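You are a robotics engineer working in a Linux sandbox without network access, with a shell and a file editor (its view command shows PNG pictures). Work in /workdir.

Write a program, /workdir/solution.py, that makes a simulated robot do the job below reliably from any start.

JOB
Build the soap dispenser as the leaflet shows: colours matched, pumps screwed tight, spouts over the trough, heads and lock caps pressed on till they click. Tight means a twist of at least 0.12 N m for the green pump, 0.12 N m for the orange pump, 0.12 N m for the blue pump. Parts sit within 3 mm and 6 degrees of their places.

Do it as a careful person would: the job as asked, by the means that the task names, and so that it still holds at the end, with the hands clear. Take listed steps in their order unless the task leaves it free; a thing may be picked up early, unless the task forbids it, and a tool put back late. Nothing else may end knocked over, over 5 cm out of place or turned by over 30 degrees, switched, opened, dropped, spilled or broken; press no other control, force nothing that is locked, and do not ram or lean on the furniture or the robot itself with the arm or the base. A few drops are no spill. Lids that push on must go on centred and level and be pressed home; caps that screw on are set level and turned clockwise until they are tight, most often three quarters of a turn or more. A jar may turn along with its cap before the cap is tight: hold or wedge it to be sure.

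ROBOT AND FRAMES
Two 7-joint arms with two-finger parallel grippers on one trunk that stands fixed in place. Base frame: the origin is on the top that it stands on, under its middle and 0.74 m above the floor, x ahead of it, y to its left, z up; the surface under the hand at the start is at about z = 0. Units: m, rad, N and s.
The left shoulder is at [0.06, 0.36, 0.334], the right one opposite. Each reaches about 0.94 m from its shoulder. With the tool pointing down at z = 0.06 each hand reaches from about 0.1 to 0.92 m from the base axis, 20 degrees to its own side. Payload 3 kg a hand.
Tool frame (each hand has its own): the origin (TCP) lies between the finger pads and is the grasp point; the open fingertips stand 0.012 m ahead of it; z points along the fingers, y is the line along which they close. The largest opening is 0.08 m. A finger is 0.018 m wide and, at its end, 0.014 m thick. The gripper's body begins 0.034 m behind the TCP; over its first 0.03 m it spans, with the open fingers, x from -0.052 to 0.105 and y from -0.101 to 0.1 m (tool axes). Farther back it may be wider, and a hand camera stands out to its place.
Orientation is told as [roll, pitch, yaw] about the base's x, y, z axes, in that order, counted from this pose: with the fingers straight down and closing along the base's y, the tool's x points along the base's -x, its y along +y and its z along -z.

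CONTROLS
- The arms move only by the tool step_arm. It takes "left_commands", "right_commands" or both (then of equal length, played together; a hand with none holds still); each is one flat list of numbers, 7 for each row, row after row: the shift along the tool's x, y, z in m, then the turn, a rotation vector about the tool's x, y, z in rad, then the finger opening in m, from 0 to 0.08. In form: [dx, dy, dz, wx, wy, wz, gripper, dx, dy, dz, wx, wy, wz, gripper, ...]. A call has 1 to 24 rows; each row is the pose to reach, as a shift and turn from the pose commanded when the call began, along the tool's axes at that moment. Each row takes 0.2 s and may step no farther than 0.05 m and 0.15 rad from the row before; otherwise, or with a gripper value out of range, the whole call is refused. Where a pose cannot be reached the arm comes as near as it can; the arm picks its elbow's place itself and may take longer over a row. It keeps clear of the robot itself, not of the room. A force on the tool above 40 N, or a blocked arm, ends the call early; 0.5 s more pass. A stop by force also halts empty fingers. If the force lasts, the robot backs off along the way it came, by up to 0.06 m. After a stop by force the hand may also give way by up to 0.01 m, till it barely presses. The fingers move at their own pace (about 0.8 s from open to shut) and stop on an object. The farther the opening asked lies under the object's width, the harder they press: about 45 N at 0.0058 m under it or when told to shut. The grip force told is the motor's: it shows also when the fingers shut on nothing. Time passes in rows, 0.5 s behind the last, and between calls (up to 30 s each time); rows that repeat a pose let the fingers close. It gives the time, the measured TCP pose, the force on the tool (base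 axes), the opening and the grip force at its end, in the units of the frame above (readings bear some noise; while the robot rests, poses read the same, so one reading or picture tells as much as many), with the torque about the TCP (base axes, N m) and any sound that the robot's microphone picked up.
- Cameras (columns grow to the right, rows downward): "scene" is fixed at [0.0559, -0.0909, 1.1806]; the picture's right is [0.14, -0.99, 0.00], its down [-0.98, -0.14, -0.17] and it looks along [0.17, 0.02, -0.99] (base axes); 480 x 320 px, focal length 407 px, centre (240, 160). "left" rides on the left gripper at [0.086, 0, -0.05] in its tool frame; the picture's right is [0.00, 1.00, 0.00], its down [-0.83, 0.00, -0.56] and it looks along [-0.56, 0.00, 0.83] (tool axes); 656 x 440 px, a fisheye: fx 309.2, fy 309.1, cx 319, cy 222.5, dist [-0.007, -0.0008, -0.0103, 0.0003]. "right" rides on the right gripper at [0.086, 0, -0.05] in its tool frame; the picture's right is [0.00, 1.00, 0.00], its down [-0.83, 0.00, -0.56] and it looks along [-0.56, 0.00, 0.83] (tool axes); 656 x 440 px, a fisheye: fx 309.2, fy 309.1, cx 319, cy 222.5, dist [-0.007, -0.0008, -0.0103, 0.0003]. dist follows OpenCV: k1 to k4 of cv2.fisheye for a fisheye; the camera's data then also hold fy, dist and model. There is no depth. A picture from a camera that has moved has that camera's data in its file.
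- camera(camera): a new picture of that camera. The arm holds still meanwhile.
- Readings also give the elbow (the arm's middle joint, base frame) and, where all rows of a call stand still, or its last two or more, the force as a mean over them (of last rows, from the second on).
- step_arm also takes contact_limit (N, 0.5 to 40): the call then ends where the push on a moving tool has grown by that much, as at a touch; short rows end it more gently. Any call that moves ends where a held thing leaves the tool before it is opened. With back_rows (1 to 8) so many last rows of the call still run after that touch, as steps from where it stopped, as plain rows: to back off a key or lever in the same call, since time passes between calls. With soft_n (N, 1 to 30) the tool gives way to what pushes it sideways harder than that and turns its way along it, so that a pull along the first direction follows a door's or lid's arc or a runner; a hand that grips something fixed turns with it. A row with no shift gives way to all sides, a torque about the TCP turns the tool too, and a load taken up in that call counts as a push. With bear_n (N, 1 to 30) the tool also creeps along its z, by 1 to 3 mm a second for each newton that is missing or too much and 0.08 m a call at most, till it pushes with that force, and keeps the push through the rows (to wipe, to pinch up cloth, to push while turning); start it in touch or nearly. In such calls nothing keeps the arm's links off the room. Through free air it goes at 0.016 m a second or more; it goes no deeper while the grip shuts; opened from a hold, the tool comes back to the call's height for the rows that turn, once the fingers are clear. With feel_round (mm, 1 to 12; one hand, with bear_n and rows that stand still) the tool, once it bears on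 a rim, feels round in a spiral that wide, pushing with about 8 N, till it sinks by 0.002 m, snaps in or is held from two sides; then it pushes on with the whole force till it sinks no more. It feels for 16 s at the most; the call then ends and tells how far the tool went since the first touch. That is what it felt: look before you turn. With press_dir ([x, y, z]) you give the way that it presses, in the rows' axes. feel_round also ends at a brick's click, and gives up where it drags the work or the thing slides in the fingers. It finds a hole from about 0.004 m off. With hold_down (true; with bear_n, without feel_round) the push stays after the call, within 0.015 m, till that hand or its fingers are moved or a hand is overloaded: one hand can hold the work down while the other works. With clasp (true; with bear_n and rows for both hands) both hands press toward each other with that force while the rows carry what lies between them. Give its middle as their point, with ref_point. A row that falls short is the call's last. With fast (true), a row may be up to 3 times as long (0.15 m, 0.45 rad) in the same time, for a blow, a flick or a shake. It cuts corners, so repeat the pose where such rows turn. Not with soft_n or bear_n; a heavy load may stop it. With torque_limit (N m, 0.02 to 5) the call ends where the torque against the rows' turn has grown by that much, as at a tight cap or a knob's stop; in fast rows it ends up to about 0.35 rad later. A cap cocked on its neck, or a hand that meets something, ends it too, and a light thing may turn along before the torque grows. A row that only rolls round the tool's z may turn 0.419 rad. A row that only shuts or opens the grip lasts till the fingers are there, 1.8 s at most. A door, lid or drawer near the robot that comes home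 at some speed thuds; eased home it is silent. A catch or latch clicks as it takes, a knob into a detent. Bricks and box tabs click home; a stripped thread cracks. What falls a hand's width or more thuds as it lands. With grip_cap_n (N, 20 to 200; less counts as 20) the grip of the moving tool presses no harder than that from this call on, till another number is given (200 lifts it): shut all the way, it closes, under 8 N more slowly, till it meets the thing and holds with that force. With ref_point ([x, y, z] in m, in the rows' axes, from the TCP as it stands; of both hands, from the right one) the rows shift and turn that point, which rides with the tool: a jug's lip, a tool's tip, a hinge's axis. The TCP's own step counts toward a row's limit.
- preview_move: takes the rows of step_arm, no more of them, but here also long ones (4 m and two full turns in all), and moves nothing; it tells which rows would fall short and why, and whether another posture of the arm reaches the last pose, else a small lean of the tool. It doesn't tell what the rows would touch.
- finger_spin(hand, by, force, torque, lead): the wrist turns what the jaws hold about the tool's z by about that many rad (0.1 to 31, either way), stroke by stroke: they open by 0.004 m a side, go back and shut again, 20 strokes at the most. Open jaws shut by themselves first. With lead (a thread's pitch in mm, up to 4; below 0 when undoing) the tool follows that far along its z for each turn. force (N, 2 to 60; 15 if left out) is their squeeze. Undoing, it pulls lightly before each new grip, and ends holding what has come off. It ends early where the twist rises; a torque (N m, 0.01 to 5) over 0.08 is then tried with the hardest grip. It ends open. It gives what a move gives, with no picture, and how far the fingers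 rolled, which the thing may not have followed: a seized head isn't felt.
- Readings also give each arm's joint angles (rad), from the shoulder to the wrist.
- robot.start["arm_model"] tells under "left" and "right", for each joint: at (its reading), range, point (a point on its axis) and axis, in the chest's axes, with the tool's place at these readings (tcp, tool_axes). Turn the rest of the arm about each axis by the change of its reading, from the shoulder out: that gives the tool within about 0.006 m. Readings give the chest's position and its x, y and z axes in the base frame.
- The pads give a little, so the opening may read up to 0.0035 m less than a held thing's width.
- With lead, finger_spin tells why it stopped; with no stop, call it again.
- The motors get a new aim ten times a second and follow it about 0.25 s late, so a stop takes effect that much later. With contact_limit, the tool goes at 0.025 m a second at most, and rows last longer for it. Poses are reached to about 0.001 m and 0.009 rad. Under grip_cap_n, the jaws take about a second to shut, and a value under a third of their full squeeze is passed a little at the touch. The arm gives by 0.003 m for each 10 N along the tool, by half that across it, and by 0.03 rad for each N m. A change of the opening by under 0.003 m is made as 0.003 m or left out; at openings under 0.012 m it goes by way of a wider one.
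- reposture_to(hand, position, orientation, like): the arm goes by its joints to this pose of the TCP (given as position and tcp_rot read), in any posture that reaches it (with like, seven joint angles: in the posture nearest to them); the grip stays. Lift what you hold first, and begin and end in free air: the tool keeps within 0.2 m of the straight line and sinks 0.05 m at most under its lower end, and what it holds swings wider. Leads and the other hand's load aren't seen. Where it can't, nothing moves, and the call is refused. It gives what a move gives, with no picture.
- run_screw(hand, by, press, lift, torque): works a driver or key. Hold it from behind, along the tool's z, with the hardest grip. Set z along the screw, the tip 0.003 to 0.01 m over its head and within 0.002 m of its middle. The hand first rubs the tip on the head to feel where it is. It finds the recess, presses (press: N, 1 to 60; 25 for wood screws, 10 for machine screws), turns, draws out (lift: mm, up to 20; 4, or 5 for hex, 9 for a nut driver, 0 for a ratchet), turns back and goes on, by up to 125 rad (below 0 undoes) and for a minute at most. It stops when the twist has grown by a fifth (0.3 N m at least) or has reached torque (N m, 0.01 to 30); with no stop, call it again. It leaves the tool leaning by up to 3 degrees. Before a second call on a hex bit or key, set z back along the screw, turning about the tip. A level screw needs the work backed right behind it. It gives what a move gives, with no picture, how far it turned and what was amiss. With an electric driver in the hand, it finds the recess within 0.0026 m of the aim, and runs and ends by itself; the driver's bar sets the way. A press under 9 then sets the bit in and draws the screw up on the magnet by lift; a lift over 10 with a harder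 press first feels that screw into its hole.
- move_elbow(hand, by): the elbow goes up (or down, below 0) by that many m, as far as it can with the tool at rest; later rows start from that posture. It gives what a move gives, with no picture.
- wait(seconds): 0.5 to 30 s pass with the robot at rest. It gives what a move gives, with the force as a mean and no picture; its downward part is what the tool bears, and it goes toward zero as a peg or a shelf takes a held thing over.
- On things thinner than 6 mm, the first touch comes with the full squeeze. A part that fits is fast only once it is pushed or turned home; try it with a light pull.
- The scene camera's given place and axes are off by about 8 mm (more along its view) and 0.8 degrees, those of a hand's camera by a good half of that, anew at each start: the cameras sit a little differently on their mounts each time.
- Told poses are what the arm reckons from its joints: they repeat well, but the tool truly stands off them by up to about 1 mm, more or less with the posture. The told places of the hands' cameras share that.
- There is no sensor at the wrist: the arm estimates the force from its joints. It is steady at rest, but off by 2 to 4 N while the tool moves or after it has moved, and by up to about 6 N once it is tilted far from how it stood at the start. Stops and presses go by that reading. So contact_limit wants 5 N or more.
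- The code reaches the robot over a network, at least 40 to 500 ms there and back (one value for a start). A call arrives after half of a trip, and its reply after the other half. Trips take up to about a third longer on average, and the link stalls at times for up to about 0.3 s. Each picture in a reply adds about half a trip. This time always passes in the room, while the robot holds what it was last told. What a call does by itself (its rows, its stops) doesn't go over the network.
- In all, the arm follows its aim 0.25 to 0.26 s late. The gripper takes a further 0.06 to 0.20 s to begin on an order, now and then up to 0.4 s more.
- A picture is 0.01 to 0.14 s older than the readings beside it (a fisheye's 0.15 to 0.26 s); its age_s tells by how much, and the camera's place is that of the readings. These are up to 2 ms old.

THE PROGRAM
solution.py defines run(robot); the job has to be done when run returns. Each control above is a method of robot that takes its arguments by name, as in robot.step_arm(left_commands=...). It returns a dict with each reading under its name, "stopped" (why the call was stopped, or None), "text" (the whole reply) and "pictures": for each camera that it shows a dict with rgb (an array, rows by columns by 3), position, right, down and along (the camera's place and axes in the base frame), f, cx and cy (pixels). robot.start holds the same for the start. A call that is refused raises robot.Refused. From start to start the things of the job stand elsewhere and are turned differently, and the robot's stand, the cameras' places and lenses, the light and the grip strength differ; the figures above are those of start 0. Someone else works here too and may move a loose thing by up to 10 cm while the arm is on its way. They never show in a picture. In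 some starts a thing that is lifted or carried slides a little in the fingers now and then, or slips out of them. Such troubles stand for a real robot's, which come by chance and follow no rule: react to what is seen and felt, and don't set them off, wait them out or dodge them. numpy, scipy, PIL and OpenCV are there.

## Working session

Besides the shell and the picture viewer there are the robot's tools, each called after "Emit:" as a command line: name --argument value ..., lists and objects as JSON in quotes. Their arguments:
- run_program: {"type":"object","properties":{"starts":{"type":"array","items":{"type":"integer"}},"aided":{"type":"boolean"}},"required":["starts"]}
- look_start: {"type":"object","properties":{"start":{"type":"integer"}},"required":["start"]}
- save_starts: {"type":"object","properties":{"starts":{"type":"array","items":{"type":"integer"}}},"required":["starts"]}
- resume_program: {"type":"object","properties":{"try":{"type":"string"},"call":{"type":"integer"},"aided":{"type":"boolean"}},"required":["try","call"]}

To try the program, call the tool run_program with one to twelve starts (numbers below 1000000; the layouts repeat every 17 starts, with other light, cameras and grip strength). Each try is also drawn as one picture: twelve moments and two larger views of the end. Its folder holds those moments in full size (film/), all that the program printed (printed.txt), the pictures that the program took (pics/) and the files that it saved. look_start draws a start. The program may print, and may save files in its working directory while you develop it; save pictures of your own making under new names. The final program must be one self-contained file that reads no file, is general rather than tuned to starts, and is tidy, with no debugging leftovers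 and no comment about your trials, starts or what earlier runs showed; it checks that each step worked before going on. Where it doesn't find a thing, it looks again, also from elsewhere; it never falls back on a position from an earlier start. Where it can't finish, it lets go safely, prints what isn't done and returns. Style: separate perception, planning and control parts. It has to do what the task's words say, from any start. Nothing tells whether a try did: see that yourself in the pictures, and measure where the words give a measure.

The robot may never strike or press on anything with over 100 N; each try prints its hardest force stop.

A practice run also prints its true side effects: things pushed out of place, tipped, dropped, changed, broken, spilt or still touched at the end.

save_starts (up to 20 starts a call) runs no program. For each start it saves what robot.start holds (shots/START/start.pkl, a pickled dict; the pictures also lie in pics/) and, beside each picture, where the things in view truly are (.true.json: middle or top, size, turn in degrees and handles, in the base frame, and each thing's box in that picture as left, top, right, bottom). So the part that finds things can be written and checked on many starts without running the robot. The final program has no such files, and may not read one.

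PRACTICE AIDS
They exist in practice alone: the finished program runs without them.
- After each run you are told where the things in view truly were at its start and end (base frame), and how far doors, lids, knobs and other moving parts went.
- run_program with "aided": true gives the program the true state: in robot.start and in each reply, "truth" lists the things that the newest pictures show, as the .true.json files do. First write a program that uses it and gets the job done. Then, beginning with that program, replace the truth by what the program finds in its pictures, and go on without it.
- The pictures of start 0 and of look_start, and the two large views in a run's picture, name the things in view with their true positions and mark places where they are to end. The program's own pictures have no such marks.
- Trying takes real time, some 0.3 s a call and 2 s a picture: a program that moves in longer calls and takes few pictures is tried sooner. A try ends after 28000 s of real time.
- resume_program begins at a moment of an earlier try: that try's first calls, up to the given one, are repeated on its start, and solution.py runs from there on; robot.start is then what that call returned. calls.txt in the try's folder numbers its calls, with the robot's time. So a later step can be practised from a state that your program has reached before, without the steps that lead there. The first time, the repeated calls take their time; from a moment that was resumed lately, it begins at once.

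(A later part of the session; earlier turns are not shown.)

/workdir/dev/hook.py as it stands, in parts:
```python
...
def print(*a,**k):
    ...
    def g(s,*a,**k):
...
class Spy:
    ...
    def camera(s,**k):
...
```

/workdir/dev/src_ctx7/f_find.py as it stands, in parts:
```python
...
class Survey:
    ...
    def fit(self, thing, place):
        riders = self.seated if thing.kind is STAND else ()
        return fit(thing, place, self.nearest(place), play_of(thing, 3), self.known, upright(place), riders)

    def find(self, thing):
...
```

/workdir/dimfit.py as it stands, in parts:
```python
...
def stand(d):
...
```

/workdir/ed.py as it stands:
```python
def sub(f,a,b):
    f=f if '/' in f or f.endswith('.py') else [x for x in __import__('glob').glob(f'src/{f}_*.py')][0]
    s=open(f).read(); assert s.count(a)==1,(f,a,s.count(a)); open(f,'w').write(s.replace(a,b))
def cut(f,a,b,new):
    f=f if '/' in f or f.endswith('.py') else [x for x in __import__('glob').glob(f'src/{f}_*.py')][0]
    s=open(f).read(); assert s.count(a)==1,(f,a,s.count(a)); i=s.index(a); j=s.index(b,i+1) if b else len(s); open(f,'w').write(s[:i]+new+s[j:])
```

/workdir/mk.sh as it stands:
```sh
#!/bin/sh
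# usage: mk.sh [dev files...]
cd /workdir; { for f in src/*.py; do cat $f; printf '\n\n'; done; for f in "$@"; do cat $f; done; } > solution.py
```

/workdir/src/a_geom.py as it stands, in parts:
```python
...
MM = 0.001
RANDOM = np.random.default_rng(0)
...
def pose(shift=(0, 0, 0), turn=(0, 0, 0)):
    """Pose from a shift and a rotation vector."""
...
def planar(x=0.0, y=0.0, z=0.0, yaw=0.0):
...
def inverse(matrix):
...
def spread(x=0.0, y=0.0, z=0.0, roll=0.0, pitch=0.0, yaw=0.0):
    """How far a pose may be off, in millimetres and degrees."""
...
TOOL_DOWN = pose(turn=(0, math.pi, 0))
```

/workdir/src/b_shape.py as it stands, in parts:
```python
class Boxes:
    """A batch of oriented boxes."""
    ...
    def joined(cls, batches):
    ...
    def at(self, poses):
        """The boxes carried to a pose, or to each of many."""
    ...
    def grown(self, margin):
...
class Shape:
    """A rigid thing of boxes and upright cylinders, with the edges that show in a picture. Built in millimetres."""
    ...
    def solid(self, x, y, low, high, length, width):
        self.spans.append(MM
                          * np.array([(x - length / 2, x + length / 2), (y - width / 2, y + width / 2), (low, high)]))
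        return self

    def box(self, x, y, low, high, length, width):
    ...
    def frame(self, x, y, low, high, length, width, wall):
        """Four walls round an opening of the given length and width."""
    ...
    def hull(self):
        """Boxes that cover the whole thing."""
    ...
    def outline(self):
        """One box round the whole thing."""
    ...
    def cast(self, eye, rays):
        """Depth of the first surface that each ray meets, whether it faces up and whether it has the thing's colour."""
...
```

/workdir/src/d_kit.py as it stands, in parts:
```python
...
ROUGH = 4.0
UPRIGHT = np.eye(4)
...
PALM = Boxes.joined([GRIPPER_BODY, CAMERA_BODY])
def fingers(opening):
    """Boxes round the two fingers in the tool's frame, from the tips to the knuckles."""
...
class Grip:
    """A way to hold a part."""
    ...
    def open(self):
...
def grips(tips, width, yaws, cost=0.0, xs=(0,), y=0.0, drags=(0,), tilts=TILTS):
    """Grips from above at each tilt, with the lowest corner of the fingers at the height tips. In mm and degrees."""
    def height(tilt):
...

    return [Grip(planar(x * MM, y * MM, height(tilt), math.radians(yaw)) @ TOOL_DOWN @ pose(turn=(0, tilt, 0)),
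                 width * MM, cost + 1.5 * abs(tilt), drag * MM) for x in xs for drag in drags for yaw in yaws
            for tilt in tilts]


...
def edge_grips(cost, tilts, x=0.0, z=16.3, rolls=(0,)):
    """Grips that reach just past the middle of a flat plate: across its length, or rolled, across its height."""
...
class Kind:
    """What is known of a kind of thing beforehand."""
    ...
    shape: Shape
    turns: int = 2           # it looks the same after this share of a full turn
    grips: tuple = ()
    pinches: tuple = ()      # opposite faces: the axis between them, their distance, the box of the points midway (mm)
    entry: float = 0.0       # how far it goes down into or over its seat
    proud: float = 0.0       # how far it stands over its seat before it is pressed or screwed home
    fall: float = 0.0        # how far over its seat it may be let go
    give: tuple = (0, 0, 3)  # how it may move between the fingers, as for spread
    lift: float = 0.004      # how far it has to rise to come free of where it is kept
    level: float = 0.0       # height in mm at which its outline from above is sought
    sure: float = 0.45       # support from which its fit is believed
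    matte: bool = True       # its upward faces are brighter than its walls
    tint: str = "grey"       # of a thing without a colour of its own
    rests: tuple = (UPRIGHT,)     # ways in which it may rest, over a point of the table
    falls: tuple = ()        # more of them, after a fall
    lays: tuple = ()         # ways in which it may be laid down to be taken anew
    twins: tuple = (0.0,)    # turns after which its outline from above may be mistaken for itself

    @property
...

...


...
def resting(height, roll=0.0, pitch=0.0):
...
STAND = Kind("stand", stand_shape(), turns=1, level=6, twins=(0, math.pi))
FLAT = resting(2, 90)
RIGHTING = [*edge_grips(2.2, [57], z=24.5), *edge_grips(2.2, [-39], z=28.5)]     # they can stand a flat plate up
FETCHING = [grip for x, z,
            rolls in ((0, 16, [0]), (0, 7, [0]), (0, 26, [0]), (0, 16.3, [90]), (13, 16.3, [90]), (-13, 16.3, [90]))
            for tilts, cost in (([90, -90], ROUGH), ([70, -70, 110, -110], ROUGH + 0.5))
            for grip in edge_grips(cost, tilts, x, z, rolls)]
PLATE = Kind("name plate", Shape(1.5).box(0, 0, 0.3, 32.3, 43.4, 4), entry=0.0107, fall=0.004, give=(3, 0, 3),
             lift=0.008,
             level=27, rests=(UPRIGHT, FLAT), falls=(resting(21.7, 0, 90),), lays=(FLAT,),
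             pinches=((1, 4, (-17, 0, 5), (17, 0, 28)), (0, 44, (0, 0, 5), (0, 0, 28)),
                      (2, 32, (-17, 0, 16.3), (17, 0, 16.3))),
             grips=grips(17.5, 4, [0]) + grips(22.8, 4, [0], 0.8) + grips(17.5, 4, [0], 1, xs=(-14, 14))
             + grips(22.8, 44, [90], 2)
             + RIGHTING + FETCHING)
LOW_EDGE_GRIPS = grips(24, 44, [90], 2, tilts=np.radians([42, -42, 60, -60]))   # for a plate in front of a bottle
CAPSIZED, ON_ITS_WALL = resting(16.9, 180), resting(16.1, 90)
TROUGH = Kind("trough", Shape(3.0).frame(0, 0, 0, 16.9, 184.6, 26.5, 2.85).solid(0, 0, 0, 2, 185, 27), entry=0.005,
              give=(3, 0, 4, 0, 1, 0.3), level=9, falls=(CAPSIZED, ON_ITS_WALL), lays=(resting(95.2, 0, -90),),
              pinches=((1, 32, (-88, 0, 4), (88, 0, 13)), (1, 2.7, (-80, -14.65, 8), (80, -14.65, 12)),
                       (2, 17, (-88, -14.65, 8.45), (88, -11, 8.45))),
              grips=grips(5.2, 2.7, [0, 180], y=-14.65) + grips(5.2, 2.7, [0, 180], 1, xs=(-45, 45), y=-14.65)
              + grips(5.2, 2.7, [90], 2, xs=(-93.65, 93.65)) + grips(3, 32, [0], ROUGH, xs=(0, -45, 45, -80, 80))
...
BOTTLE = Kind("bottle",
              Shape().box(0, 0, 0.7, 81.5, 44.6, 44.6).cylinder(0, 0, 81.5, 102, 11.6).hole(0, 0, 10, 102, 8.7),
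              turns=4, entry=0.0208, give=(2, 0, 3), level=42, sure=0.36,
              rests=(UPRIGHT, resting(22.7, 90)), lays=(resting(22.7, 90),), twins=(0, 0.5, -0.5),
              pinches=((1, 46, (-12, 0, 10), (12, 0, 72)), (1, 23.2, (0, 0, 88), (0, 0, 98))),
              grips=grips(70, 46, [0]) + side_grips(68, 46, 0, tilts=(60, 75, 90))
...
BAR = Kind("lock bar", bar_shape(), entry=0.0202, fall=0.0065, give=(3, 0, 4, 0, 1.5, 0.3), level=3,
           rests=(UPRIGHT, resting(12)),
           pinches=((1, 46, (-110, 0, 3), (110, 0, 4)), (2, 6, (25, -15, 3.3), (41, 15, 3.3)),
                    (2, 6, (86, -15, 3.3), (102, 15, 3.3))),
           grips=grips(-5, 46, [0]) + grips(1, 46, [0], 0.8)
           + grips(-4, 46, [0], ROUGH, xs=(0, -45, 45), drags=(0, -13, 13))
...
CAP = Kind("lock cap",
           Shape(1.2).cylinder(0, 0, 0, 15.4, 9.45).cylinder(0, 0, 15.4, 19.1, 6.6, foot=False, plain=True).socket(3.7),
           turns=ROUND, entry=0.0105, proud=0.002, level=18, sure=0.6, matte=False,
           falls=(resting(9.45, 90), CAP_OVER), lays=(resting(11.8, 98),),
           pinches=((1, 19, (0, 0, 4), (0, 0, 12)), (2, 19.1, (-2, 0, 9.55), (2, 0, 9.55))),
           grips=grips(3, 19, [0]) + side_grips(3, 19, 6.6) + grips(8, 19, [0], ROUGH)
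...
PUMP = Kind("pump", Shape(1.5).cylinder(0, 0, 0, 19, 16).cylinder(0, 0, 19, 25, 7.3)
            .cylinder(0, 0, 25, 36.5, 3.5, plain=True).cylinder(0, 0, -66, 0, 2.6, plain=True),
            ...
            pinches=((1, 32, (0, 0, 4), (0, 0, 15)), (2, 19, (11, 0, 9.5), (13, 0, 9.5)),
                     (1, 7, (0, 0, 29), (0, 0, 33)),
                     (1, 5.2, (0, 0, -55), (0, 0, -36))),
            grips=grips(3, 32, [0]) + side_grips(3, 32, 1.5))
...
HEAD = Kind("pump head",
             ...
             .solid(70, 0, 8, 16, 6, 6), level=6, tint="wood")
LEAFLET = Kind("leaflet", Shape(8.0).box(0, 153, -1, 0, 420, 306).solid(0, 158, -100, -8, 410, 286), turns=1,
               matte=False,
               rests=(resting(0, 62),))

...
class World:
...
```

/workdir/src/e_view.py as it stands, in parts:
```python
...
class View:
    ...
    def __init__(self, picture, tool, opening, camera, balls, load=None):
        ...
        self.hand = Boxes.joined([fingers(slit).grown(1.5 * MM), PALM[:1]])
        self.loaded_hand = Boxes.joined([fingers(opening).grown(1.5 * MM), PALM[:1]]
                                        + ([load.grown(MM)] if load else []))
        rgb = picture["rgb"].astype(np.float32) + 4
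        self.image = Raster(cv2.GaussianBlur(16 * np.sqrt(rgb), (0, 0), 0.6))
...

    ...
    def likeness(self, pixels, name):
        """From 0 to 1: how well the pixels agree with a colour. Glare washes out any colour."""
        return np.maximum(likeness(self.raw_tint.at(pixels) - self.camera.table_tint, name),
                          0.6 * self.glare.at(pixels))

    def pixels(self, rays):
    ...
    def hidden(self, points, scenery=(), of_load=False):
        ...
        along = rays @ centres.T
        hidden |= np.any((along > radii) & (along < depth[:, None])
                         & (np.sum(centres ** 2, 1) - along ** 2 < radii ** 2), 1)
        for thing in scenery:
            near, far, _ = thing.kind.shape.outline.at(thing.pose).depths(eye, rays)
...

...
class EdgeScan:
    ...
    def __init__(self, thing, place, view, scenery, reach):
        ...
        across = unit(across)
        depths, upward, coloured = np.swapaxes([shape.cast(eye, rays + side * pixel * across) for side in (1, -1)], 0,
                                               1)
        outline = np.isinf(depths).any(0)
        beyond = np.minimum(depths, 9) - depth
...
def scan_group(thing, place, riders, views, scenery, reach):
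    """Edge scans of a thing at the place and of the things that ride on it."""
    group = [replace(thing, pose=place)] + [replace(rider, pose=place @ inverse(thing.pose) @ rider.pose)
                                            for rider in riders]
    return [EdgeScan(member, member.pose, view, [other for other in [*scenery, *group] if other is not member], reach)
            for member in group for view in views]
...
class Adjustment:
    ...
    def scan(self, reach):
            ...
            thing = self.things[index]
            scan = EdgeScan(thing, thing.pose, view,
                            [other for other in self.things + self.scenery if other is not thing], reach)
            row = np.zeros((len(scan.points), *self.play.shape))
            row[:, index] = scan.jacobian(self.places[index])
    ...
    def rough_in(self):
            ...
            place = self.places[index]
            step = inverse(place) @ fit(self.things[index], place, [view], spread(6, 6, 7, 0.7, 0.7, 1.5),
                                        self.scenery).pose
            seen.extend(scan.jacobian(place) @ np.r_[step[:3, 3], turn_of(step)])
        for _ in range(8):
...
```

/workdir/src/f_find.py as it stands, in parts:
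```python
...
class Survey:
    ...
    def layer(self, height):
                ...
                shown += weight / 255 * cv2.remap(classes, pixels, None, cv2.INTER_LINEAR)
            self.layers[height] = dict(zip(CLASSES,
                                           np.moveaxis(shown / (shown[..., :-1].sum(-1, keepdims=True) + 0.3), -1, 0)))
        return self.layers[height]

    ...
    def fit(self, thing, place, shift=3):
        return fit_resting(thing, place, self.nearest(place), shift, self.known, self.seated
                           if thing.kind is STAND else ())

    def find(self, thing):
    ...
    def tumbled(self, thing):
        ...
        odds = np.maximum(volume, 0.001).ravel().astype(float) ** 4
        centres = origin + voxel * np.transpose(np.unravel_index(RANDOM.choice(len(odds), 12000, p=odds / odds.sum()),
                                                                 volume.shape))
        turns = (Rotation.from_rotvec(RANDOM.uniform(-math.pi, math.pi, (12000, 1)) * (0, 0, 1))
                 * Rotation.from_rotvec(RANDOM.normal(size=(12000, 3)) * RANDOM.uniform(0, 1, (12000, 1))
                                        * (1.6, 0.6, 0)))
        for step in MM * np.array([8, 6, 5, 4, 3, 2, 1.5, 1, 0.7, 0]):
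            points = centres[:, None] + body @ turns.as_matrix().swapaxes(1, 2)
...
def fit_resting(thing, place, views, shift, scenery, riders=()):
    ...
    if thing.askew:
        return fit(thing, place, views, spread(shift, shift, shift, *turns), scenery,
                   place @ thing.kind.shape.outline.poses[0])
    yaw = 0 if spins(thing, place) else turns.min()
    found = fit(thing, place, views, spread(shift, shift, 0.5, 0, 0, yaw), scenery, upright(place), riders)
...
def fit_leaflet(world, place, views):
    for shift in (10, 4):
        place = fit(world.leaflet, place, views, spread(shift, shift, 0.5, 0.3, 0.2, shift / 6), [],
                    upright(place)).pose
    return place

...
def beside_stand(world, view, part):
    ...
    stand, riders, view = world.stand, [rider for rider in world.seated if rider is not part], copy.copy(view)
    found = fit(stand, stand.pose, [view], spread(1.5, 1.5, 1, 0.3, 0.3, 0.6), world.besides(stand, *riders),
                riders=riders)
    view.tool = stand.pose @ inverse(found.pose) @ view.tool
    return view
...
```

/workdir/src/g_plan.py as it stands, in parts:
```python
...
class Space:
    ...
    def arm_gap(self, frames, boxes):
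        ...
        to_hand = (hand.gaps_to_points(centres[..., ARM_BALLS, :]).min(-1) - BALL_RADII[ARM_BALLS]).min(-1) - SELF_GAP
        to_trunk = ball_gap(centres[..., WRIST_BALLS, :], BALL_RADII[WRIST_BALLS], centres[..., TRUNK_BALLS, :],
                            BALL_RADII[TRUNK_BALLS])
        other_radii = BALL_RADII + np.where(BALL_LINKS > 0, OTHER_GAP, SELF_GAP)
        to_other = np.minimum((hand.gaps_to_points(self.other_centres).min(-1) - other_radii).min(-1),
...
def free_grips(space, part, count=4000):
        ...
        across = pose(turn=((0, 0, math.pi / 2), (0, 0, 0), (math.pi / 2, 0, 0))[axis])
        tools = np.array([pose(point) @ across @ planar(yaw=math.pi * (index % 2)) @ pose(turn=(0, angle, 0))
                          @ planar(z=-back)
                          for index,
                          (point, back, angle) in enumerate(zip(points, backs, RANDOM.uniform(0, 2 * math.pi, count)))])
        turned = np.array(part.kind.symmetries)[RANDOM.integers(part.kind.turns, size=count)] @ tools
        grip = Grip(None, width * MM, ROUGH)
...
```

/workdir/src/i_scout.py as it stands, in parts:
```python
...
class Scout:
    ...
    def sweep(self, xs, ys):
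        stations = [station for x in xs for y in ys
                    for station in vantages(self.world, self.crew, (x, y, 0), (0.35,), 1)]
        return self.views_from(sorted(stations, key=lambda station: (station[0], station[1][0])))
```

```bash
cd /workdir && cat > t150.py <<'EOF'
from ed import *
sub('b','''        self.spans.append(MM
                          * np.array([(x - length / 2, x + length / 2), (y - width / 2, y + width / 2), (low, high)]))
''','''        span = (x - length / 2, x + length / 2), (y - width / 2, y + width / 2), (low, high)
        self.spans.append(MM * np.array(span))
''')
sub('d','''    return [Grip(planar(x * MM, y * MM, height(tilt), math.radians(yaw)) @ TOOL_DOWN @ pose(turn=(0, tilt, 0)),
                 width * MM, cost + 1.5 * abs(tilt), drag * MM) for x in xs for drag in drags for yaw in yaws
            for tilt in tilts]
''','''    return [Grip(planar(x * MM, y * MM, height(tilt), math.radians(yaw)) @ TOOL_DOWN @ pose(turn=(0, tilt, 0)),
                 width * MM, cost + 1.5 * abs(tilt), drag * MM)
            for x in xs for drag in drags for yaw in yaws for tilt in tilts]
''')
sub('d','''FETCHING = [grip for x, z,
            rolls in ((0, 16, [0]), (0, 7, [0]), (0, 26, [0]), (0, 16.3, [90]), (13, 16.3, [90]), (-13, 16.3, [90]))
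            for tilts, cost in (([90, -90], ROUGH), ([70, -70, 110, -110], ROUGH + 0.5))
            for grip in edge_grips(cost, tilts, x, z, rolls)]
PLATE = Kind("name plate", Shape(1.5).box(0, 0, 0.3, 32.3, 43.4, 4), entry=0.0107, fall=0.004, give=(3, 0, 3),
             lift=0.008,
             level=27, rests=(UPRIGHT, FLAT), falls=(resting(21.7, 0, 90),), lays=(FLAT,),
''','''FETCHING = [grip
            for x, z, roll in ((0, 16, 0), (0, 7, 0), (0, 26, 0), (0, 16.3, 90), (13, 16.3, 90), (-13, 16.3, 90))
            for tilts, cost in (([90, -90], ROUGH), ([70, -70, 110, -110], ROUGH + 0.5))
            for grip in edge_grips(cost, tilts, x, z, [roll])]
PLATE = Kind("name plate", Shape(1.5).box(0, 0, 0.3, 32.3, 43.4, 4),
             entry=0.0107, fall=0.004, give=(3, 0, 3), lift=0.008, level=27,
             rests=(UPRIGHT, FLAT), falls=(resting(21.7, 0, 90),), lays=(FLAT,),
''')
sub('d','''             + grips(22.8, 44, [90], 2)
             + RIGHTING + FETCHING)''','''             + grips(22.8, 44, [90], 2) + RIGHTING + FETCHING)''')
sub('d','''TROUGH = Kind("trough", Shape(3.0).frame(0, 0, 0, 16.9, 184.6, 26.5, 2.85).solid(0, 0, 0, 2, 185, 27), entry=0.005,
              give=(3, 0, 4, 0, 1, 0.3), level=9, falls=(CAPSIZED, ON_ITS_WALL), lays=(resting(95.2, 0, -90),),
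''','''TROUGH = Kind("trough", Shape(3.0).frame(0, 0, 0, 16.9, 184.6, 26.5, 2.85).solid(0, 0, 0, 2, 185, 27),
              entry=0.005, give=(3, 0, 4, 0, 1, 0.3), level=9,
              falls=(CAPSIZED, ON_ITS_WALL), lays=(resting(95.2, 0, -90),),
''')
sub('d','''                     (1, 7, (0, 0, 29), (0, 0, 33)),
                     (1, 5.2, (0, 0, -55), (0, 0, -36))),''','''                     (1, 7, (0, 0, 29), (0, 0, 33)), (1, 5.2, (0, 0, -55), (0, 0, -36))),''')
sub('d','''LEAFLET = Kind("leaflet", Shape(8.0).box(0, 153, -1, 0, 420, 306).solid(0, 158, -100, -8, 410, 286), turns=1,
               matte=False,
               rests=(resting(0, 62),))''','''LEAFLET = Kind("leaflet", Shape(8.0).box(0, 153, -1, 0, 420, 306).solid(0, 158, -100, -8, 410, 286),
               turns=1, matte=False, rests=(resting(0, 62),))''')
sub('d','''    turns: int = 2           # it looks the same after this share of a full turn
    grips: tuple = ()
    pinches: tuple = ()      # opposite faces: the axis between them, their distance, the box of the points midway (mm)
    entry: float = 0.0       # how far it goes down into or over its seat
    proud: float = 0.0       # how far it stands over its seat before it is pressed or screwed home
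    fall: float = 0.0        # how far over its seat it may be let go
    give: tuple = (0, 0, 3)  # how it may move between the fingers, as for spread
    lift: float = 0.004      # how far it has to rise to come free of where it is kept
    level: float = 0.0       # height in mm at which its outline from above is sought
    sure: float = 0.45       # support from which its fit is believed
    matte: bool = True       # its upward faces are brighter than its walls
    tint: str = "grey"       # of a thing without a colour of its own
    rests: tuple = (UPRIGHT,)     # ways in which it may rest, over a point of the table
    falls: tuple = ()        # more of them, after a fall
    lays: tuple = ()         # ways in which it may be laid down to be taken anew
    twins: tuple = (0.0,)    # turns after which its outline from above may be mistaken for itself
''','''    turns: int = 2              # it looks the same after this share of a full turn
    grips: tuple = ()
    pinches: tuple = ()         # opposite faces: their axis, their distance, the box of the points midway (mm)
    entry: float = 0.0          # how far it goes down into or over its seat
    proud: float = 0.0          # how far it stands over its seat before it is pressed or screwed home
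    fall: float = 0.0           # how far over its seat it may be let go
    give: tuple = (0, 0, 3)     # how it may move between the fingers, as for spread
    lift: float = 0.004         # how far it has to rise to come free of where it is kept
    level: float = 0.0          # height in mm at which its outline from above is sought
    sure: float = 0.45          # support from which its fit is believed
    matte: bool = True          # its upward faces are brighter than its walls
    tint: str = "grey"          # of a thing without a colour of its own
    rests: tuple = (UPRIGHT,)   # ways in which it may rest, over a point of the table
    falls: tuple = ()           # more of them, after a fall
    lays: tuple = ()            # ways in which it may be laid down to be taken anew
    twins: tuple = (0.0,)       # turns after which its outline from above may be mistaken for itself
''')
sub('e','''        self.loaded_hand = Boxes.joined([fingers(opening).grown(1.5 * MM), PALM[:1]]
                                        + ([load.grown(MM)] if load else []))
''','''        loads = [load.grown(MM)] if load else []
        self.loaded_hand = Boxes.joined([fingers(opening).grown(1.5 * MM), PALM[:1], *loads])
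''')
sub('e','''        return np.maximum(likeness(self.raw_tint.at(pixels) - self.camera.table_tint, name),
                          0.6 * self.glare.at(pixels))
''','''        agreement = likeness(self.raw_tint.at(pixels) - self.camera.table_tint, name)
        return np.maximum(agreement, 0.6 * self.glare.at(pixels))
''')
sub('e','''        hidden |= np.any((along > radii) & (along < depth[:, None])
                         & (np.sum(centres ** 2, 1) - along ** 2 < radii ** 2), 1)
''','''        through = np.sum(centres ** 2, 1) - along ** 2 < radii ** 2
        hidden |= np.any(through & (along > radii) & (along < depth[:, None]), 1)
''')
sub('e','''        depths, upward, coloured = np.swapaxes([shape.cast(eye, rays + side * pixel * across) for side in (1, -1)], 0,
                                               1)
''','''        sides = [shape.cast(eye, rays + side * pixel * across) for side in (1, -1)]
        depths, upward, coloured = np.swapaxes(sides, 0, 1)
''')
sub('e','''    group = [replace(thing, pose=place)] + [replace(rider, pose=place @ inverse(thing.pose) @ rider.pose)
                                            for rider in riders]
''','''    group = [replace(thing, pose=place)]
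    group += [replace(rider, pose=place @ inverse(thing.pose) @ rider.pose) for rider in riders]
''')
sub('e','''            scan = EdgeScan(thing, thing.pose, view,
                            [other for other in self.things + self.scenery if other is not thing], reach)
''','''            others = [other for other in self.things + self.scenery if other is not thing]
            scan = EdgeScan(thing, thing.pose, view, others, reach)
''')
sub('e','''            step = inverse(place) @ fit(self.things[index], place, [view], spread(6, 6, 7, 0.7, 0.7, 1.5),
                                        self.scenery).pose
''','''            alone = fit(self.things[index], place, [view], spread(6, 6, 7, 0.7, 0.7, 1.5), self.scenery)
            step = inverse(place) @ alone.pose
''')
sub('f','''            self.layers[height] = dict(zip(CLASSES,
                                           np.moveaxis(shown / (shown[..., :-1].sum(-1, keepdims=True) + 0.3), -1, 0)))
''','''            shares = shown / (shown[..., :-1].sum(-1, keepdims=True) + 0.3)
            self.layers[height] = dict(zip(CLASSES, np.moveaxis(shares, -1, 0)))
''')
sub('f','''        return fit_resting(thing, place, self.nearest(place), shift, self.known, self.seated
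                           if thing.kind is STAND else ())
''','''        riders = self.seated if thing.kind is STAND else ()
        return fit_resting(thing, place, self.nearest(place), shift, self.known, riders)
''')
sub('f','''        centres = origin + voxel * np.transpose(np.unravel_index(RANDOM.choice(len(odds), 12000, p=odds / odds.sum()),
                                                                 volume.shape))
        turns = (Rotation.from_rotvec(RANDOM.uniform(-math.pi, math.pi, (12000, 1)) * (0, 0, 1))
                 * Rotation.from_rotvec(RANDOM.normal(size=(12000, 3)) * RANDOM.uniform(0, 1, (12000, 1))
                                        * (1.6, 0.6, 0)))
''','''        drawn = RANDOM.choice(len(odds), 12000, p=odds / odds.sum())
        centres = origin + voxel * np.transpose(np.unravel_index(drawn, volume.shape))
        yaws = RANDOM.uniform(-math.pi, math.pi, (len(drawn), 1)) * (0, 0, 1)
        tilts = RANDOM.normal(size=(len(drawn), 3)) * RANDOM.uniform(0, 1, (len(drawn), 1)) * (1.6, 0.6, 0)
        turns = Rotation.from_rotvec(yaws) * Rotation.from_rotvec(tilts)
''')
sub('f','''        return fit(thing, place, views, spread(shift, shift, shift, *turns), scenery,
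                   place @ thing.kind.shape.outline.poses[0])
''','''        middle = place @ thing.kind.shape.outline.poses[0]
        return fit(thing, place, views, spread(shift, shift, shift, *turns), scenery, middle)
''')
sub('f','''        place = fit(world.leaflet, place, views, spread(shift, shift, 0.5, 0.3, 0.2, shift / 6), [],
                    upright(place)).pose
''','''        play = spread(shift, shift, 0.5, 0.3, 0.2, shift / 6)
        place = fit(world.leaflet, place, views, play, [], upright(place)).pose
''')
sub('f','''    found = fit(stand, stand.pose, [view], spread(1.5, 1.5, 1, 0.3, 0.3, 0.6), world.besides(stand, *riders),
                riders=riders)
''','''    play = spread(1.5, 1.5, 1, 0.3, 0.3, 0.6)
    found = fit(stand, stand.pose, [view], play, world.besides(stand, *riders), riders=riders)
''')
sub('g','''        to_trunk = ball_gap(centres[..., WRIST_BALLS, :], BALL_RADII[WRIST_BALLS], centres[..., TRUNK_BALLS, :],
                            BALL_RADII[TRUNK_BALLS])
''','''        to_trunk = ball_gap(centres[..., WRIST_BALLS, :], BALL_RADII[WRIST_BALLS],
                            centres[..., TRUNK_BALLS, :], BALL_RADII[TRUNK_BALLS])
''')
sub('g','''        tools = np.array([pose(point) @ across @ planar(yaw=math.pi * (index % 2)) @ pose(turn=(0, angle, 0))
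                          @ planar(z=-back)
                          for index,
                          (point, back, angle) in enumerate(zip(points, backs, RANDOM.uniform(0, 2 * math.pi, count)))])
''','''        flips, angles = math.pi * (np.arange(count) % 2), RANDOM.uniform(0, 2 * math.pi, count)
        tools = np.array([pose(point) @ across @ planar(yaw=flip) @ pose(turn=(0, angle, 0)) @ planar(z=-back)
                          for point, flip, angle, back in zip(points, flips, angles, backs)])
''')
sub('i','''        stations = [station for x in xs for y in ys
                    for station in vantages(self.world, self.crew, (x, y, 0), (0.35,), 1)]
''','''        points = [(x, y, 0) for x in xs for y in ys]
        stations = [station for point in points for station in vantages(self.world, self.crew, point, (0.35,), 1)]
''')
EOF
python t150.py && ./mk.sh && python unused.py && cat t141.py | head -40; cat lib.py | head -60
```

```text
unused run 3008
undefined set()
{100: 307, 110: 161, 120: 0, 125: 0, 130: 0, 135: 0} 3017
from lib import *
G=PLATE.fine_grips+LOW_EDGE_GRIPS
for i in map(int,sys.argv[1:]):
    t0=time.time(); out=[]
    for upto in (4,5,6,13):
        w=found(i); o=[]
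        for p in w.parts[:upto]: p.pose,p.on=w.goal(p),w.stand
        for k,p in enumerate(w.parts[:3]):
            p.pose=w.goal(p)@pose(turn=((0.14 if (i+k)%2 else -0.14),0,0))
            way=turning_back(w,p)
            o.append('-' if not way else f"{way.hand[0]}{G.index(way.grip) if way.grip in G else -1}")
            p.pose=w.goal(p)
        out.append(' '.join(o))
    print(i,show(w.stand.pose)[:18],' | '.join(out),round(time.time()-t0),flush=True)
import os,glob,pickle,time,sys,warnings
import numpy as np
for _f in sorted(glob.glob('/workdir/src/*.py')): exec(compile(open(_f).read(),_f,'exec'))
DEBUG=False
def wrap(angle,period=2*math.pi): return (angle+period/2)%period-period/2
np.set_printoptions(precision=4,suppress=True,linewidth=170)
BASEBALLS=np.array([(0.06,y,z,0.08) for y in(-.36,.36) for z in(0.05,0.14,0.22,0.3)])
def told(p):
    T=np.eye(4); T[:3,:3]=Rotation.from_matrix(np.c_[p['right'],p['down'],p['along']]).as_matrix(); T[:3,3]=p['position']; return T
def oldview(run,n,mount=None,opening=0.08):
    d=pickle.load(open(f'{run}/{n}.pkl','rb')); p=d['pic']; tool=np.eye(4); tool[:3,3],tool[:3,:3]=d['pose']
    M=np.eye(4); M[:3,:3]=np.c_[(0,1,0),(-0.8267,0,-0.5627),(-0.5627,0,0.8267)]; M[:3,:3]=Rotation.from_matrix(M[:3,:3]).as_matrix(); M[:3,3]=(0.086,0,-0.05)
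    v=View(p,told(p)@inverse(M),opening,Camera(M,None) if mount is None else mount,BASEBALLS); v.rgb=p['rgb']
    if v.camera.table_tint is None: v.camera.table_tint=mode_tint(v)
    v.x=0; v.name=n; v.truth=d.get('truth'); return v
def show(T): return f'{(T[:3,3]*1000).round(2)} yaw {np.degrees(yaw_of(T)):.2f} tilt {np.degrees(tilt_of(T)):.2f}'
def overlay(items,size=(480,360),cols=4,name='pics/a.png',pad=12,whole=False):
    """items: (view,[(kind,pose)...],scenery,label)"""
    ims=[]
    for v,things,scen,label in items:
        uvs=[v.project(EdgeScan(k,P,v,scen,2).points) for k,P in things]; uv=np.vstack(uvs+[np.zeros((0,2))])
        if not len(uv) or whole: lo,hi=np.array([0,0.]),np.array([656,440.])
        else: lo,hi=uv.min(0)-pad,uv.max(0)+pad
        sc=min(size[0]/(hi-lo)[0],size[1]/(hi-lo)[1]); c=(lo+hi)/2
        M=np.array([[-sc,0,size[0]/2+sc*c[0]],[0,-sc,size[1]/2+sc*c[1]]])
        im=cv2.warpAffine(v.rgb,M,size,flags=cv2.INTER_CUBIC); im=(255*(im/255.)**0.7).astype(np.uint8)
        for u,col in zip(uvs,itertools.cycle([(255,0,60),(255,255,0),(0,255,255)])):
            for q in u@M[:,:2].T+M[:,2]: cv2.circle(im,(int(q[0]*16),int(q[1]*16)),12,col,-1,cv2.LINE_AA,4)
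        cv2.putText(im,label,(3,14),0,0.5,(255,255,0)); ims.append(im)
    cols=min(cols,len(ims))
    while len(ims)%cols: ims.append(ims[0]*0)
    cv2.imwrite(name,np.vstack([np.hstack(ims[i:i+cols]) for i in range(0,len(ims),cols)])[...,::-1])

def mode_tint(v):
    t=v.raw_tint.values[20:-20:3,100:-100:3].reshape(-1,2); c=np.median(t,0)
    for r in(0.1,0.06,0.04,0.03,0.03): c=t[np.linalg.norm(t-c,axis=1)<r].mean(0)
    return c

def views_of(f,told=False):
    cams={}; V=[]
    for d in pickle.load(open(f,'rb')):
        cam=cams.setdefault(d['hand'],Camera(d['told'] if told else d['mount'],d['tint']))
        v=View(d['pic'],d['tool'],0.08,cam,d['balls']); v.rgb=d['pic']['rgb']; v.side=d['hand']; V.append(v)
    return V

def survey_views(run):
    cams={}; out={}
    for f in ('mid','cal_left','cal_right','high'):
        out[f]=[]
        for d in pickle.load(open(f'{run}/{f}.pkl','rb')):
            cam=cams.setdefault(d['hand'],Camera(d['mount'],d['tint']))
            if f.startswith('cal'): cam.mount=d['mount']
            v=View(d['pic'],d['tool'],0.08,cam,d['balls']); v.rgb=d['pic']['rgb']; v.side=d['hand']; out[f].append(v)
    return out
def srun(i): return sorted(glob.glob(f'runs/02[0-2]_start{i}/mid.pkl'))[-1][:-8]
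def set_world(w,d):
    w.table=d['table']; w.room=walls(*w.table[1]); w.postures={h:PARK for h in HANDS}
    for t,(P,on) in zip(w.fixtures+w.parts,d['things']): t.pose=P; t.on=None if on is None else w.fixtures[on]
    for k in d.get('askew',[]): w.parts[k].askew=True
    for k in d.get('in_hand',[]): w.parts[k].in_hand=True
```

```bash
cd /workdir && cat > t151.py <<'EOF'
import glob, numpy as np, sys, types
def load(d):
    m=types.ModuleType('m_'+d); sys.modules[m.__name__]=m
    for f in sorted(glob.glob(f'/workdir/{d}/*.py')): exec(compile(open(f).read(),f,'exec'),m.__dict__)
    return m
A,B=load('src_bak1'),load('src')
for o in (0.0,0.02,0.08):
    a,b=A.fingers(o),B.fingers(o); print(np.abs(a.poses-b.poses).max(),np.abs(a.halves-b.halves).max())
print(np.abs(A.PALM.poses-B.PALM.poses).max(),np.abs(A.PALM.halves-B.PALM.halves).max())
for n in 'STAND PLATE TROUGH BOTTLE BAR CAP PUMP HEAD HOLDER RACK CRADLE BOARD LEAFLET'.split():
    a,b=getattr(A,n),getattr(B,n); ok=len(a.grips)==len(b.grips) and all(np.allclose(g.tool,h.tool) and g.width==h.width and g.cost==h.cost and g.drag==h.drag for g,h in zip(a.grips,b.grips))
    ok2=np.allclose(a.shape.points,b.shape.points) and np.allclose(a.shape.hull.poses,b.shape.hull.poses)
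    diff=[f for f in a.__dataclass_fields__ if f not in('shape','grips') and repr(getattr(a,f))!=repr(getattr(b,f))]
    print(n,ok,ok2,diff)
print(set(A.__dict__)^set(B.__dict__))
EOF
python t151.py; time python t141.py 0; diff <(cd src_bak1; cat g_plan.py j_job.py h_control.py i_scout.py f_find.py| python -c "import ast,sys;print(ast.unparse(ast.parse(sys.stdin.read())))") <(cd src; cat g_plan.py j_job.py h_control.py i_scout.py f_find.py | python -c "import ast,sys;print(ast.unparse(ast.parse(sys.stdin.read())))") | cut -c1-330
```

```text
0.0 0.0
0.0 0.0
0.0 0.0
0.0 0.0
STAND True True []
PLATE True True []
TROUGH True True []
BOTTLE True True []
BAR True True []
CAP True True []
PUMP True True []
HEAD True True []
HOLDER True True []
RACK True True []
CRADLE True True []
BOARD True True []
LEAFLET True True []
{'CAMERA_MOUNT', 'wrap', 'over', 'ON_THE_BOARD', 'ARM_FEET'}
0 [ 286.56 -114.69   l9 l9 l9 | r41 l9 l9 | r41 l39 l11 | l47 l41 l47 8
7c7,8
< ROBOT_FEET = Boxes.joined([ROBOT_FITTINGS, Boxes.spanning([((-0.03, 0.13), (side * 0.285, side * 0.435), (0, 0.1)) for side in (-1, 1)])])
---
> ARM_FEET = Boxes.spanning([((-0.03, 0.13), (side * 0.285, side * 0.435), (0, 0.1)) for side in (-1, 1)])
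> ROBOT_FEET = Boxes.joined([ROBOT_FITTINGS, ARM_FEET])
78c79,80
<         return 0.04 / slack + 1.2 * stretch ** 2 + 8 * fold + 0.08 * postures[..., 2] ** 2 + 0.08 * postures[..., 4] ** 2
---
>         twist = postures[..., 2] ** 2 + postures[..., 4] ** 2
>         return 0.04 / slack + 1.2 * stretch ** 2 + 8 * fold + 0.08 * twist
138c140,141
<             return (hand_rooms > hand_least).all(1) & (link_rooms > link_least).all(1) & (self.arm.agility(frames) > agility)
---
>             roomy = (hand_rooms > hand_least).all(1) & (link_rooms > link_least).all(1)
>             return roomy & (self.arm.agility(frames) > agility)
239c242,243
<                 course = space.gap(load, densely(tools[1:], 0.01)[1:], 0.003).min() > 0.001 and space.course(tools, loaded)
---
>                 comes_free = space.gap(load, densely(tools[1:], 0.01)[1:], 0.003).min() > 0.001
>                 course = comes_free and space.course(tools, loaded)
293c297
<     """Grips from any side, on any two opposite faces, that have room where the part lies. Central and deep ones cost less."""
---
>     """Grips from any side on two opposite faces that have room where the part lies. Central, deep ones cost less."""
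298c302,303
<         tools = np.array([pose(point) @ across @ planar(yaw=math.pi * (index % 2)) @ pose(turn=(0, angle, 0)) @ planar(z=-back) for index, (point, back, angle) in enumerate(zip(points, backs, RANDOM.uniform(0, 2 * math.pi, count)))])
---
>         flips, angles = (math.pi * (np.arange(count) % 2), RANDOM.uniform(0, 2 * math.pi, count))
>         tools = np.array([pose(point) @ across @ planar(yaw=flip) @ pose(turn=(0, angle, 0)) @ planar(z=-back) for point, flip, angle, back in zip(points, flips, angles, backs)])
329c334
<         """The grips worth trying: the usual ones, or odd ones where those do not reach the seat; none if it is shut off."""
---
>         """The usual grips, or odd ones where those do not reach the seat; none if it is shut off."""
382,384c387,390
<         if room[index] > 0.03 and all((distance(spots[index], spot) + 0.1 * angle_between(spots[index], spot) > 0.07 for spot in chosen)):
<             chosen.append(spots[index])
<             yield (spots[index] @ rest)
---
>         spot = spots[index]
>         if room[index] > 0.03 and all((distance(spot, old) + 0.1 * angle_between(spot, old) > 0.07 for old in chosen)):
>             chosen.append(spot)
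>             yield (spot @ rest)
431,432c437,438
<             ways = takes(self.spaces, self.part, place, righting)
<             if any((way.take.cost < 2 and self.stands_up(way.hand, way.grip) for way in ways)) or self.seating.cheapest(place):
---
>             ways = (way for way in takes(self.spaces, self.part, place, righting) if way.take.cost < 2)
>             if any((self.stands_up(way.hand, way.grip) for way in ways)) or self.seating.cheapest(place):
447c453,455
<         for way in easiest_takes(world, part, world.besides(part), 12, usable)[:5] if usable and relaying.seating.grips else ():
---
>         if not usable or not relaying.seating.grips:
>             continue
>         for way in easiest_takes(world, part, world.besides(part), 12, usable)[:5]:
509c517
<     """How a hand works straight down on a seated part: the tool's poses from there upward, and its sweep to each side."""
---
>     """How a hand works straight down on a seated part: the tool's poses from there upward, and its sweep each way."""
523,525c531,535
<             cost = course and course[0] + 2 * (sweeps[0] - sweep) - 100 * space.gap(fingers(opening), densely(tools), 0.008).min()
<             if course and cost < best[0]:
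<                 best = (cost, Stance(hand, [tool, tools[-1]], course[1][-1], sweep))
---
>             if course:
>                 room = space.gap(fingers(opening), densely(tools), 0.008).min()
>                 cost = course[0] + 2 * (sweeps[0] - sweep) - 100 * room
>                 if cost < best[0]:
>                     best = (cost, Stance(hand, [tool, tools[-1]], course[1][-1], sweep))
547c557,558
<         for yaw, pitch in itertools.product(np.radians(np.arange(-135, 181, 45) + RANDOM.uniform(-15, 15)), (0, DOWNWARD)):
---
>         yaws = np.radians(np.arange(-135, 181, 45) + RANDOM.uniform(-15, 15))
>         for yaw, pitch in itertools.product(yaws, (0, DOWNWARD)):
668c679
<         """Picks the part up. Tells whether it did: one that is not quite where it was thought to be needs a new plan."""
---
>         """Picks the part up and tells whether it did. One that is not where it was thought to be needs a new plan."""
759c770
<         """A bar that slides on a bottle's neck rocks the bottle along. So it is lifted, and lowered anew a little aside."""
---
>         """A bar that slides on a bottle's neck rocks the bottle. So it is lifted, and lowered anew a little aside."""
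764c775,776
<             aside, lifted = (shifted(bottom, (radius * math.cos(angle), radius * math.sin(angle), 0)), raised(hand.aim, 0.004))
---
>             aside = shifted(bottom, (radius * math.cos(angle), radius * math.sin(angle), 0))
>             lifted = raised(hand.aim, 0.004)
887c899
<         """Turns what the hand grips; where it resists, in small steps. Tells whether the twist passes the limit and stays up.
---
>         """Turns what the hand grips; where it resists, in small steps.
889c901
<         The readings of the twist that were taken without a load are gathered in slack.
---
>         Tells whether the twist passes the limit and stays up. Its readings without a load are gathered in slack.
925c937
<                 raise lost(part) if part.kind is PLATE and part.misses > 2 else Trouble('it is not made out in its seat')
---
>                 raise lost(part) if part.kind is PLATE and part.misses > 2 else Trouble('it is hard to make out')
1242c1254,1255
<         stations = [station for x in xs for y in ys for station in vantages(self.world, self.crew, (x, y, 0), (0.35,), 1)]
---
>         points = [(x, y, 0) for x in xs for y in ys]
>         stations = [station for point in points for station in vantages(self.world, self.crew, point, (0.35,), 1)]
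1312c1325,1326
<             self.layers[height] = dict(zip(CLASSES, np.moveaxis(shown / (shown[..., :-1].sum(-1, keepdims=True) + 0.3), -1, 0)))
---
>             shares = shown / (shown[..., :-1].sum(-1, keepdims=True) + 0.3)
>             self.layers[height] = dict(zip(CLASSES, np.moveaxis(shares, -1, 0)))
1367c1381,1382
<         return fit_resting(thing, place, self.nearest(place), shift, self.known, self.seated if thing.kind is STAND else ())
---
>         riders = self.seated if thing.kind is STAND else ()
>         return fit_resting(thing, place, self.nearest(place), shift, self.known, riders)
1381c1396
<         """The pose, turned any way, with the most of the thing's tint in it and the least beside it. Bred from random poses."""
---
>         """The pose with the most of the thing's tint in it and the least beside it, bred from random poses."""
1391,1392c1406,1410
<         centres = origin + voxel * np.transpose(np.unravel_index(RANDOM.choice(len(odds), 12000, p=odds / odds.sum()), volume.shape))
<         turns = Rotation.from_rotvec(RANDOM.uniform(-math.pi, math.pi, (12000, 1)) * (0, 0, 1)) * Rotation.from_rotvec(RANDOM.normal(size=(12000, 3)) * RANDOM.uniform(0, 1, (12000, 1)) * (1.6, 0.6, 0))
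---
>         drawn = RANDOM.choice(len(odds), 12000, p=odds / odds.sum())
>         centres = origin + voxel * np.transpose(np.unravel_index(drawn, volume.shape))
>         yaws = RANDOM.uniform(-math.pi, math.pi, (len(drawn), 1)) * (0, 0, 1)
>         tilts = RANDOM.normal(size=(len(drawn), 3)) * RANDOM.uniform(0, 1, (len(drawn), 1)) * (1.6, 0.6, 0)
>         turns = Rotation.from_rotvec(yaws) * Rotation.from_rotvec(tilts)
1432c1450
<     """How bright the underside of a cap or a head at the place is in its middle, against the ring round it. Near views count more."""
---
>     """How bright the underside of a cap or a head at the place is in its middle, against the ring round it."""
1462c1480,1481
<         return fit(thing, place, views, spread(shift, shift, shift, *turns), scenery, place @ thing.kind.shape.outline.poses[0])
---
>         middle = place @ thing.kind.shape.outline.poses[0]
>         return fit(thing, place, views, spread(shift, shift, shift, *turns), scenery, middle)
1479c1498,1499
<         place = fit(world.leaflet, place, views, spread(shift, shift, 0.5, 0.3, 0.2, shift / 6), [], upright(place)).pose
---
>         play = spread(shift, shift, 0.5, 0.3, 0.2, shift / 6)
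>         place = fit(world.leaflet, place, views, play, [], upright(place)).pose
1512c1532
<     """The fit of a thing at its last known place, or for a plate in a slot of the holder; None if it has no such place."""
---
>     """The fit of a thing at its last known place, or for a plate in a slot of the holder; None if there is none."""
1523c1543
<     """Where a thing is now: at its last known place, unless the views leave doubt and another place fits much better."""
---
>     """Where a thing is now: at its last known place, unless the views leave doubt and another fits much better."""
1544a1565,1568
> def over(fixture, place):
>     """Whether the place is on or in the fixture, or within a few millimetres of it."""
>     return fixture.kind.shape.outline.at(fixture.pose).gaps_to_points(place[None, :3, 3]).min() < 5 * MM
> 
1551c1575
<         return carrier if carrier.kind.shape.outline.at(carrier.pose).gaps_to_points(part.pose[None, :3, 3]).min() < 5 * MM else None
---
>         return carrier if over(carrier, part.pose) else None
1617c1641
< def fit_head(head, views, scenery):
---
> def fit_head(world, head, views):
1626c1650,1652
<     level = max((fitted(rest, False) for rest in HEAD.rests if rest is not NODDING), key=lambda found: found.support)
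---
>     scenery = world.besides(head)
>     boarded = not head.handled or world.board.pose is None or over(world.board, head.pose)
>     level = max((fitted(rest, False) for rest in [UPRIGHT] + [ON_THE_BOARD] * boarded), key=lambda found: found.support)
1646c1672
<         part.pose, part.askew = fit_head(part, views, scenery)
---
>         part.pose, part.askew = fit_head(world, part, views)
1668c1694,1695
<     found = fit(stand, stand.pose, [view], spread(1.5, 1.5, 1, 0.3, 0.3, 0.6), world.besides(stand, *riders), riders=riders)
---
>     play = spread(1.5, 1.5, 1, 0.3, 0.3, 0.6)
>     found = fit(stand, stand.pose, [view], play, world.besides(stand, *riders), riders=riders)
1695c1722
<     """How a seated plate leans or a head is swivelled, as a turn about the seat's axes. None if the views do not show it."""
---
>     """How a seated plate leans or a head is swivelled, as a turn about the seat's axes; None if it is not seen."""
real	0m7.931s
user	0m7.875s
sys	0m0.236s
```

```bash
cd /workdir && ./mk.sh && cp solution.py final_v1.py && rm -rf src_bak3 && cp -r src src_bak3 && python -c "import solution; print(solution.run)" && head -30 solution.py && tail -30 solution.py
```

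```text
<function run at 0x7fb5560414e0>
"""Builds the three-bottle soap dispenser of the leaflet with two arms and their hand cameras.

Parts of the program: geometry, shapes of the kit, perception, planning, control, and the job itself.
All lengths are in metres, all poses are 4 x 4 matrices in the base frame unless said otherwise.
"""
import copy
import functools
import itertools
import math
from dataclasses import dataclass, field, replace

import cv2
import numpy as np
from scipy import ndimage
from scipy.sparse import csgraph
from scipy.spatial.transform import Rotation

HANDS = ("left", "right")
OTHER = {"left": "right", "right": "left"}
COLOURS = ("green", "orange", "blue")
MM = 0.001
RANDOM = np.random.default_rng(0)


# ======================================================================================
# Geometry
# ======================================================================================

def pose(shift=(0, 0, 0), turn=(0, 0, 0)):
    """Pose from a shift and a rotation vector."""
        hand.way_out = [part.pose @ inverse(believed) @ tool for tool in way.take.tools]
        if hand.creep(*hand.way_out[::-1]):
            goal = world.goal(part, part.pose)
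            hand.open_to(0)
            hand.move(goal @ inverse(part.pose) @ hand.aim)
            hand.open_to(way.grip.open)
            hand.way_out[1], part.pose = raised(hand.aim, distance(*hand.way_out[:2])), goal
        hand.retreat()
        return True

    def finish(self):
        """Leaves nothing in the hands, takes them out of the way and tells what is not done."""
        for step in (self.set_down, self.crew.park):
            try:
                step()
            except (Trouble, self.robot.Refused) as trouble:
                print(trouble)
        missing = [str(part) for part in self.world.parts if not part.done or part.awry]
        print("not done: " + ", ".join(missing) if missing else "the dispenser is built")


def run(robot):
    builder = Builder(robot)
    try:
        builder.build()
    except (Trouble, robot.Refused) as trouble:
        print(trouble)
    builder.finish()
```

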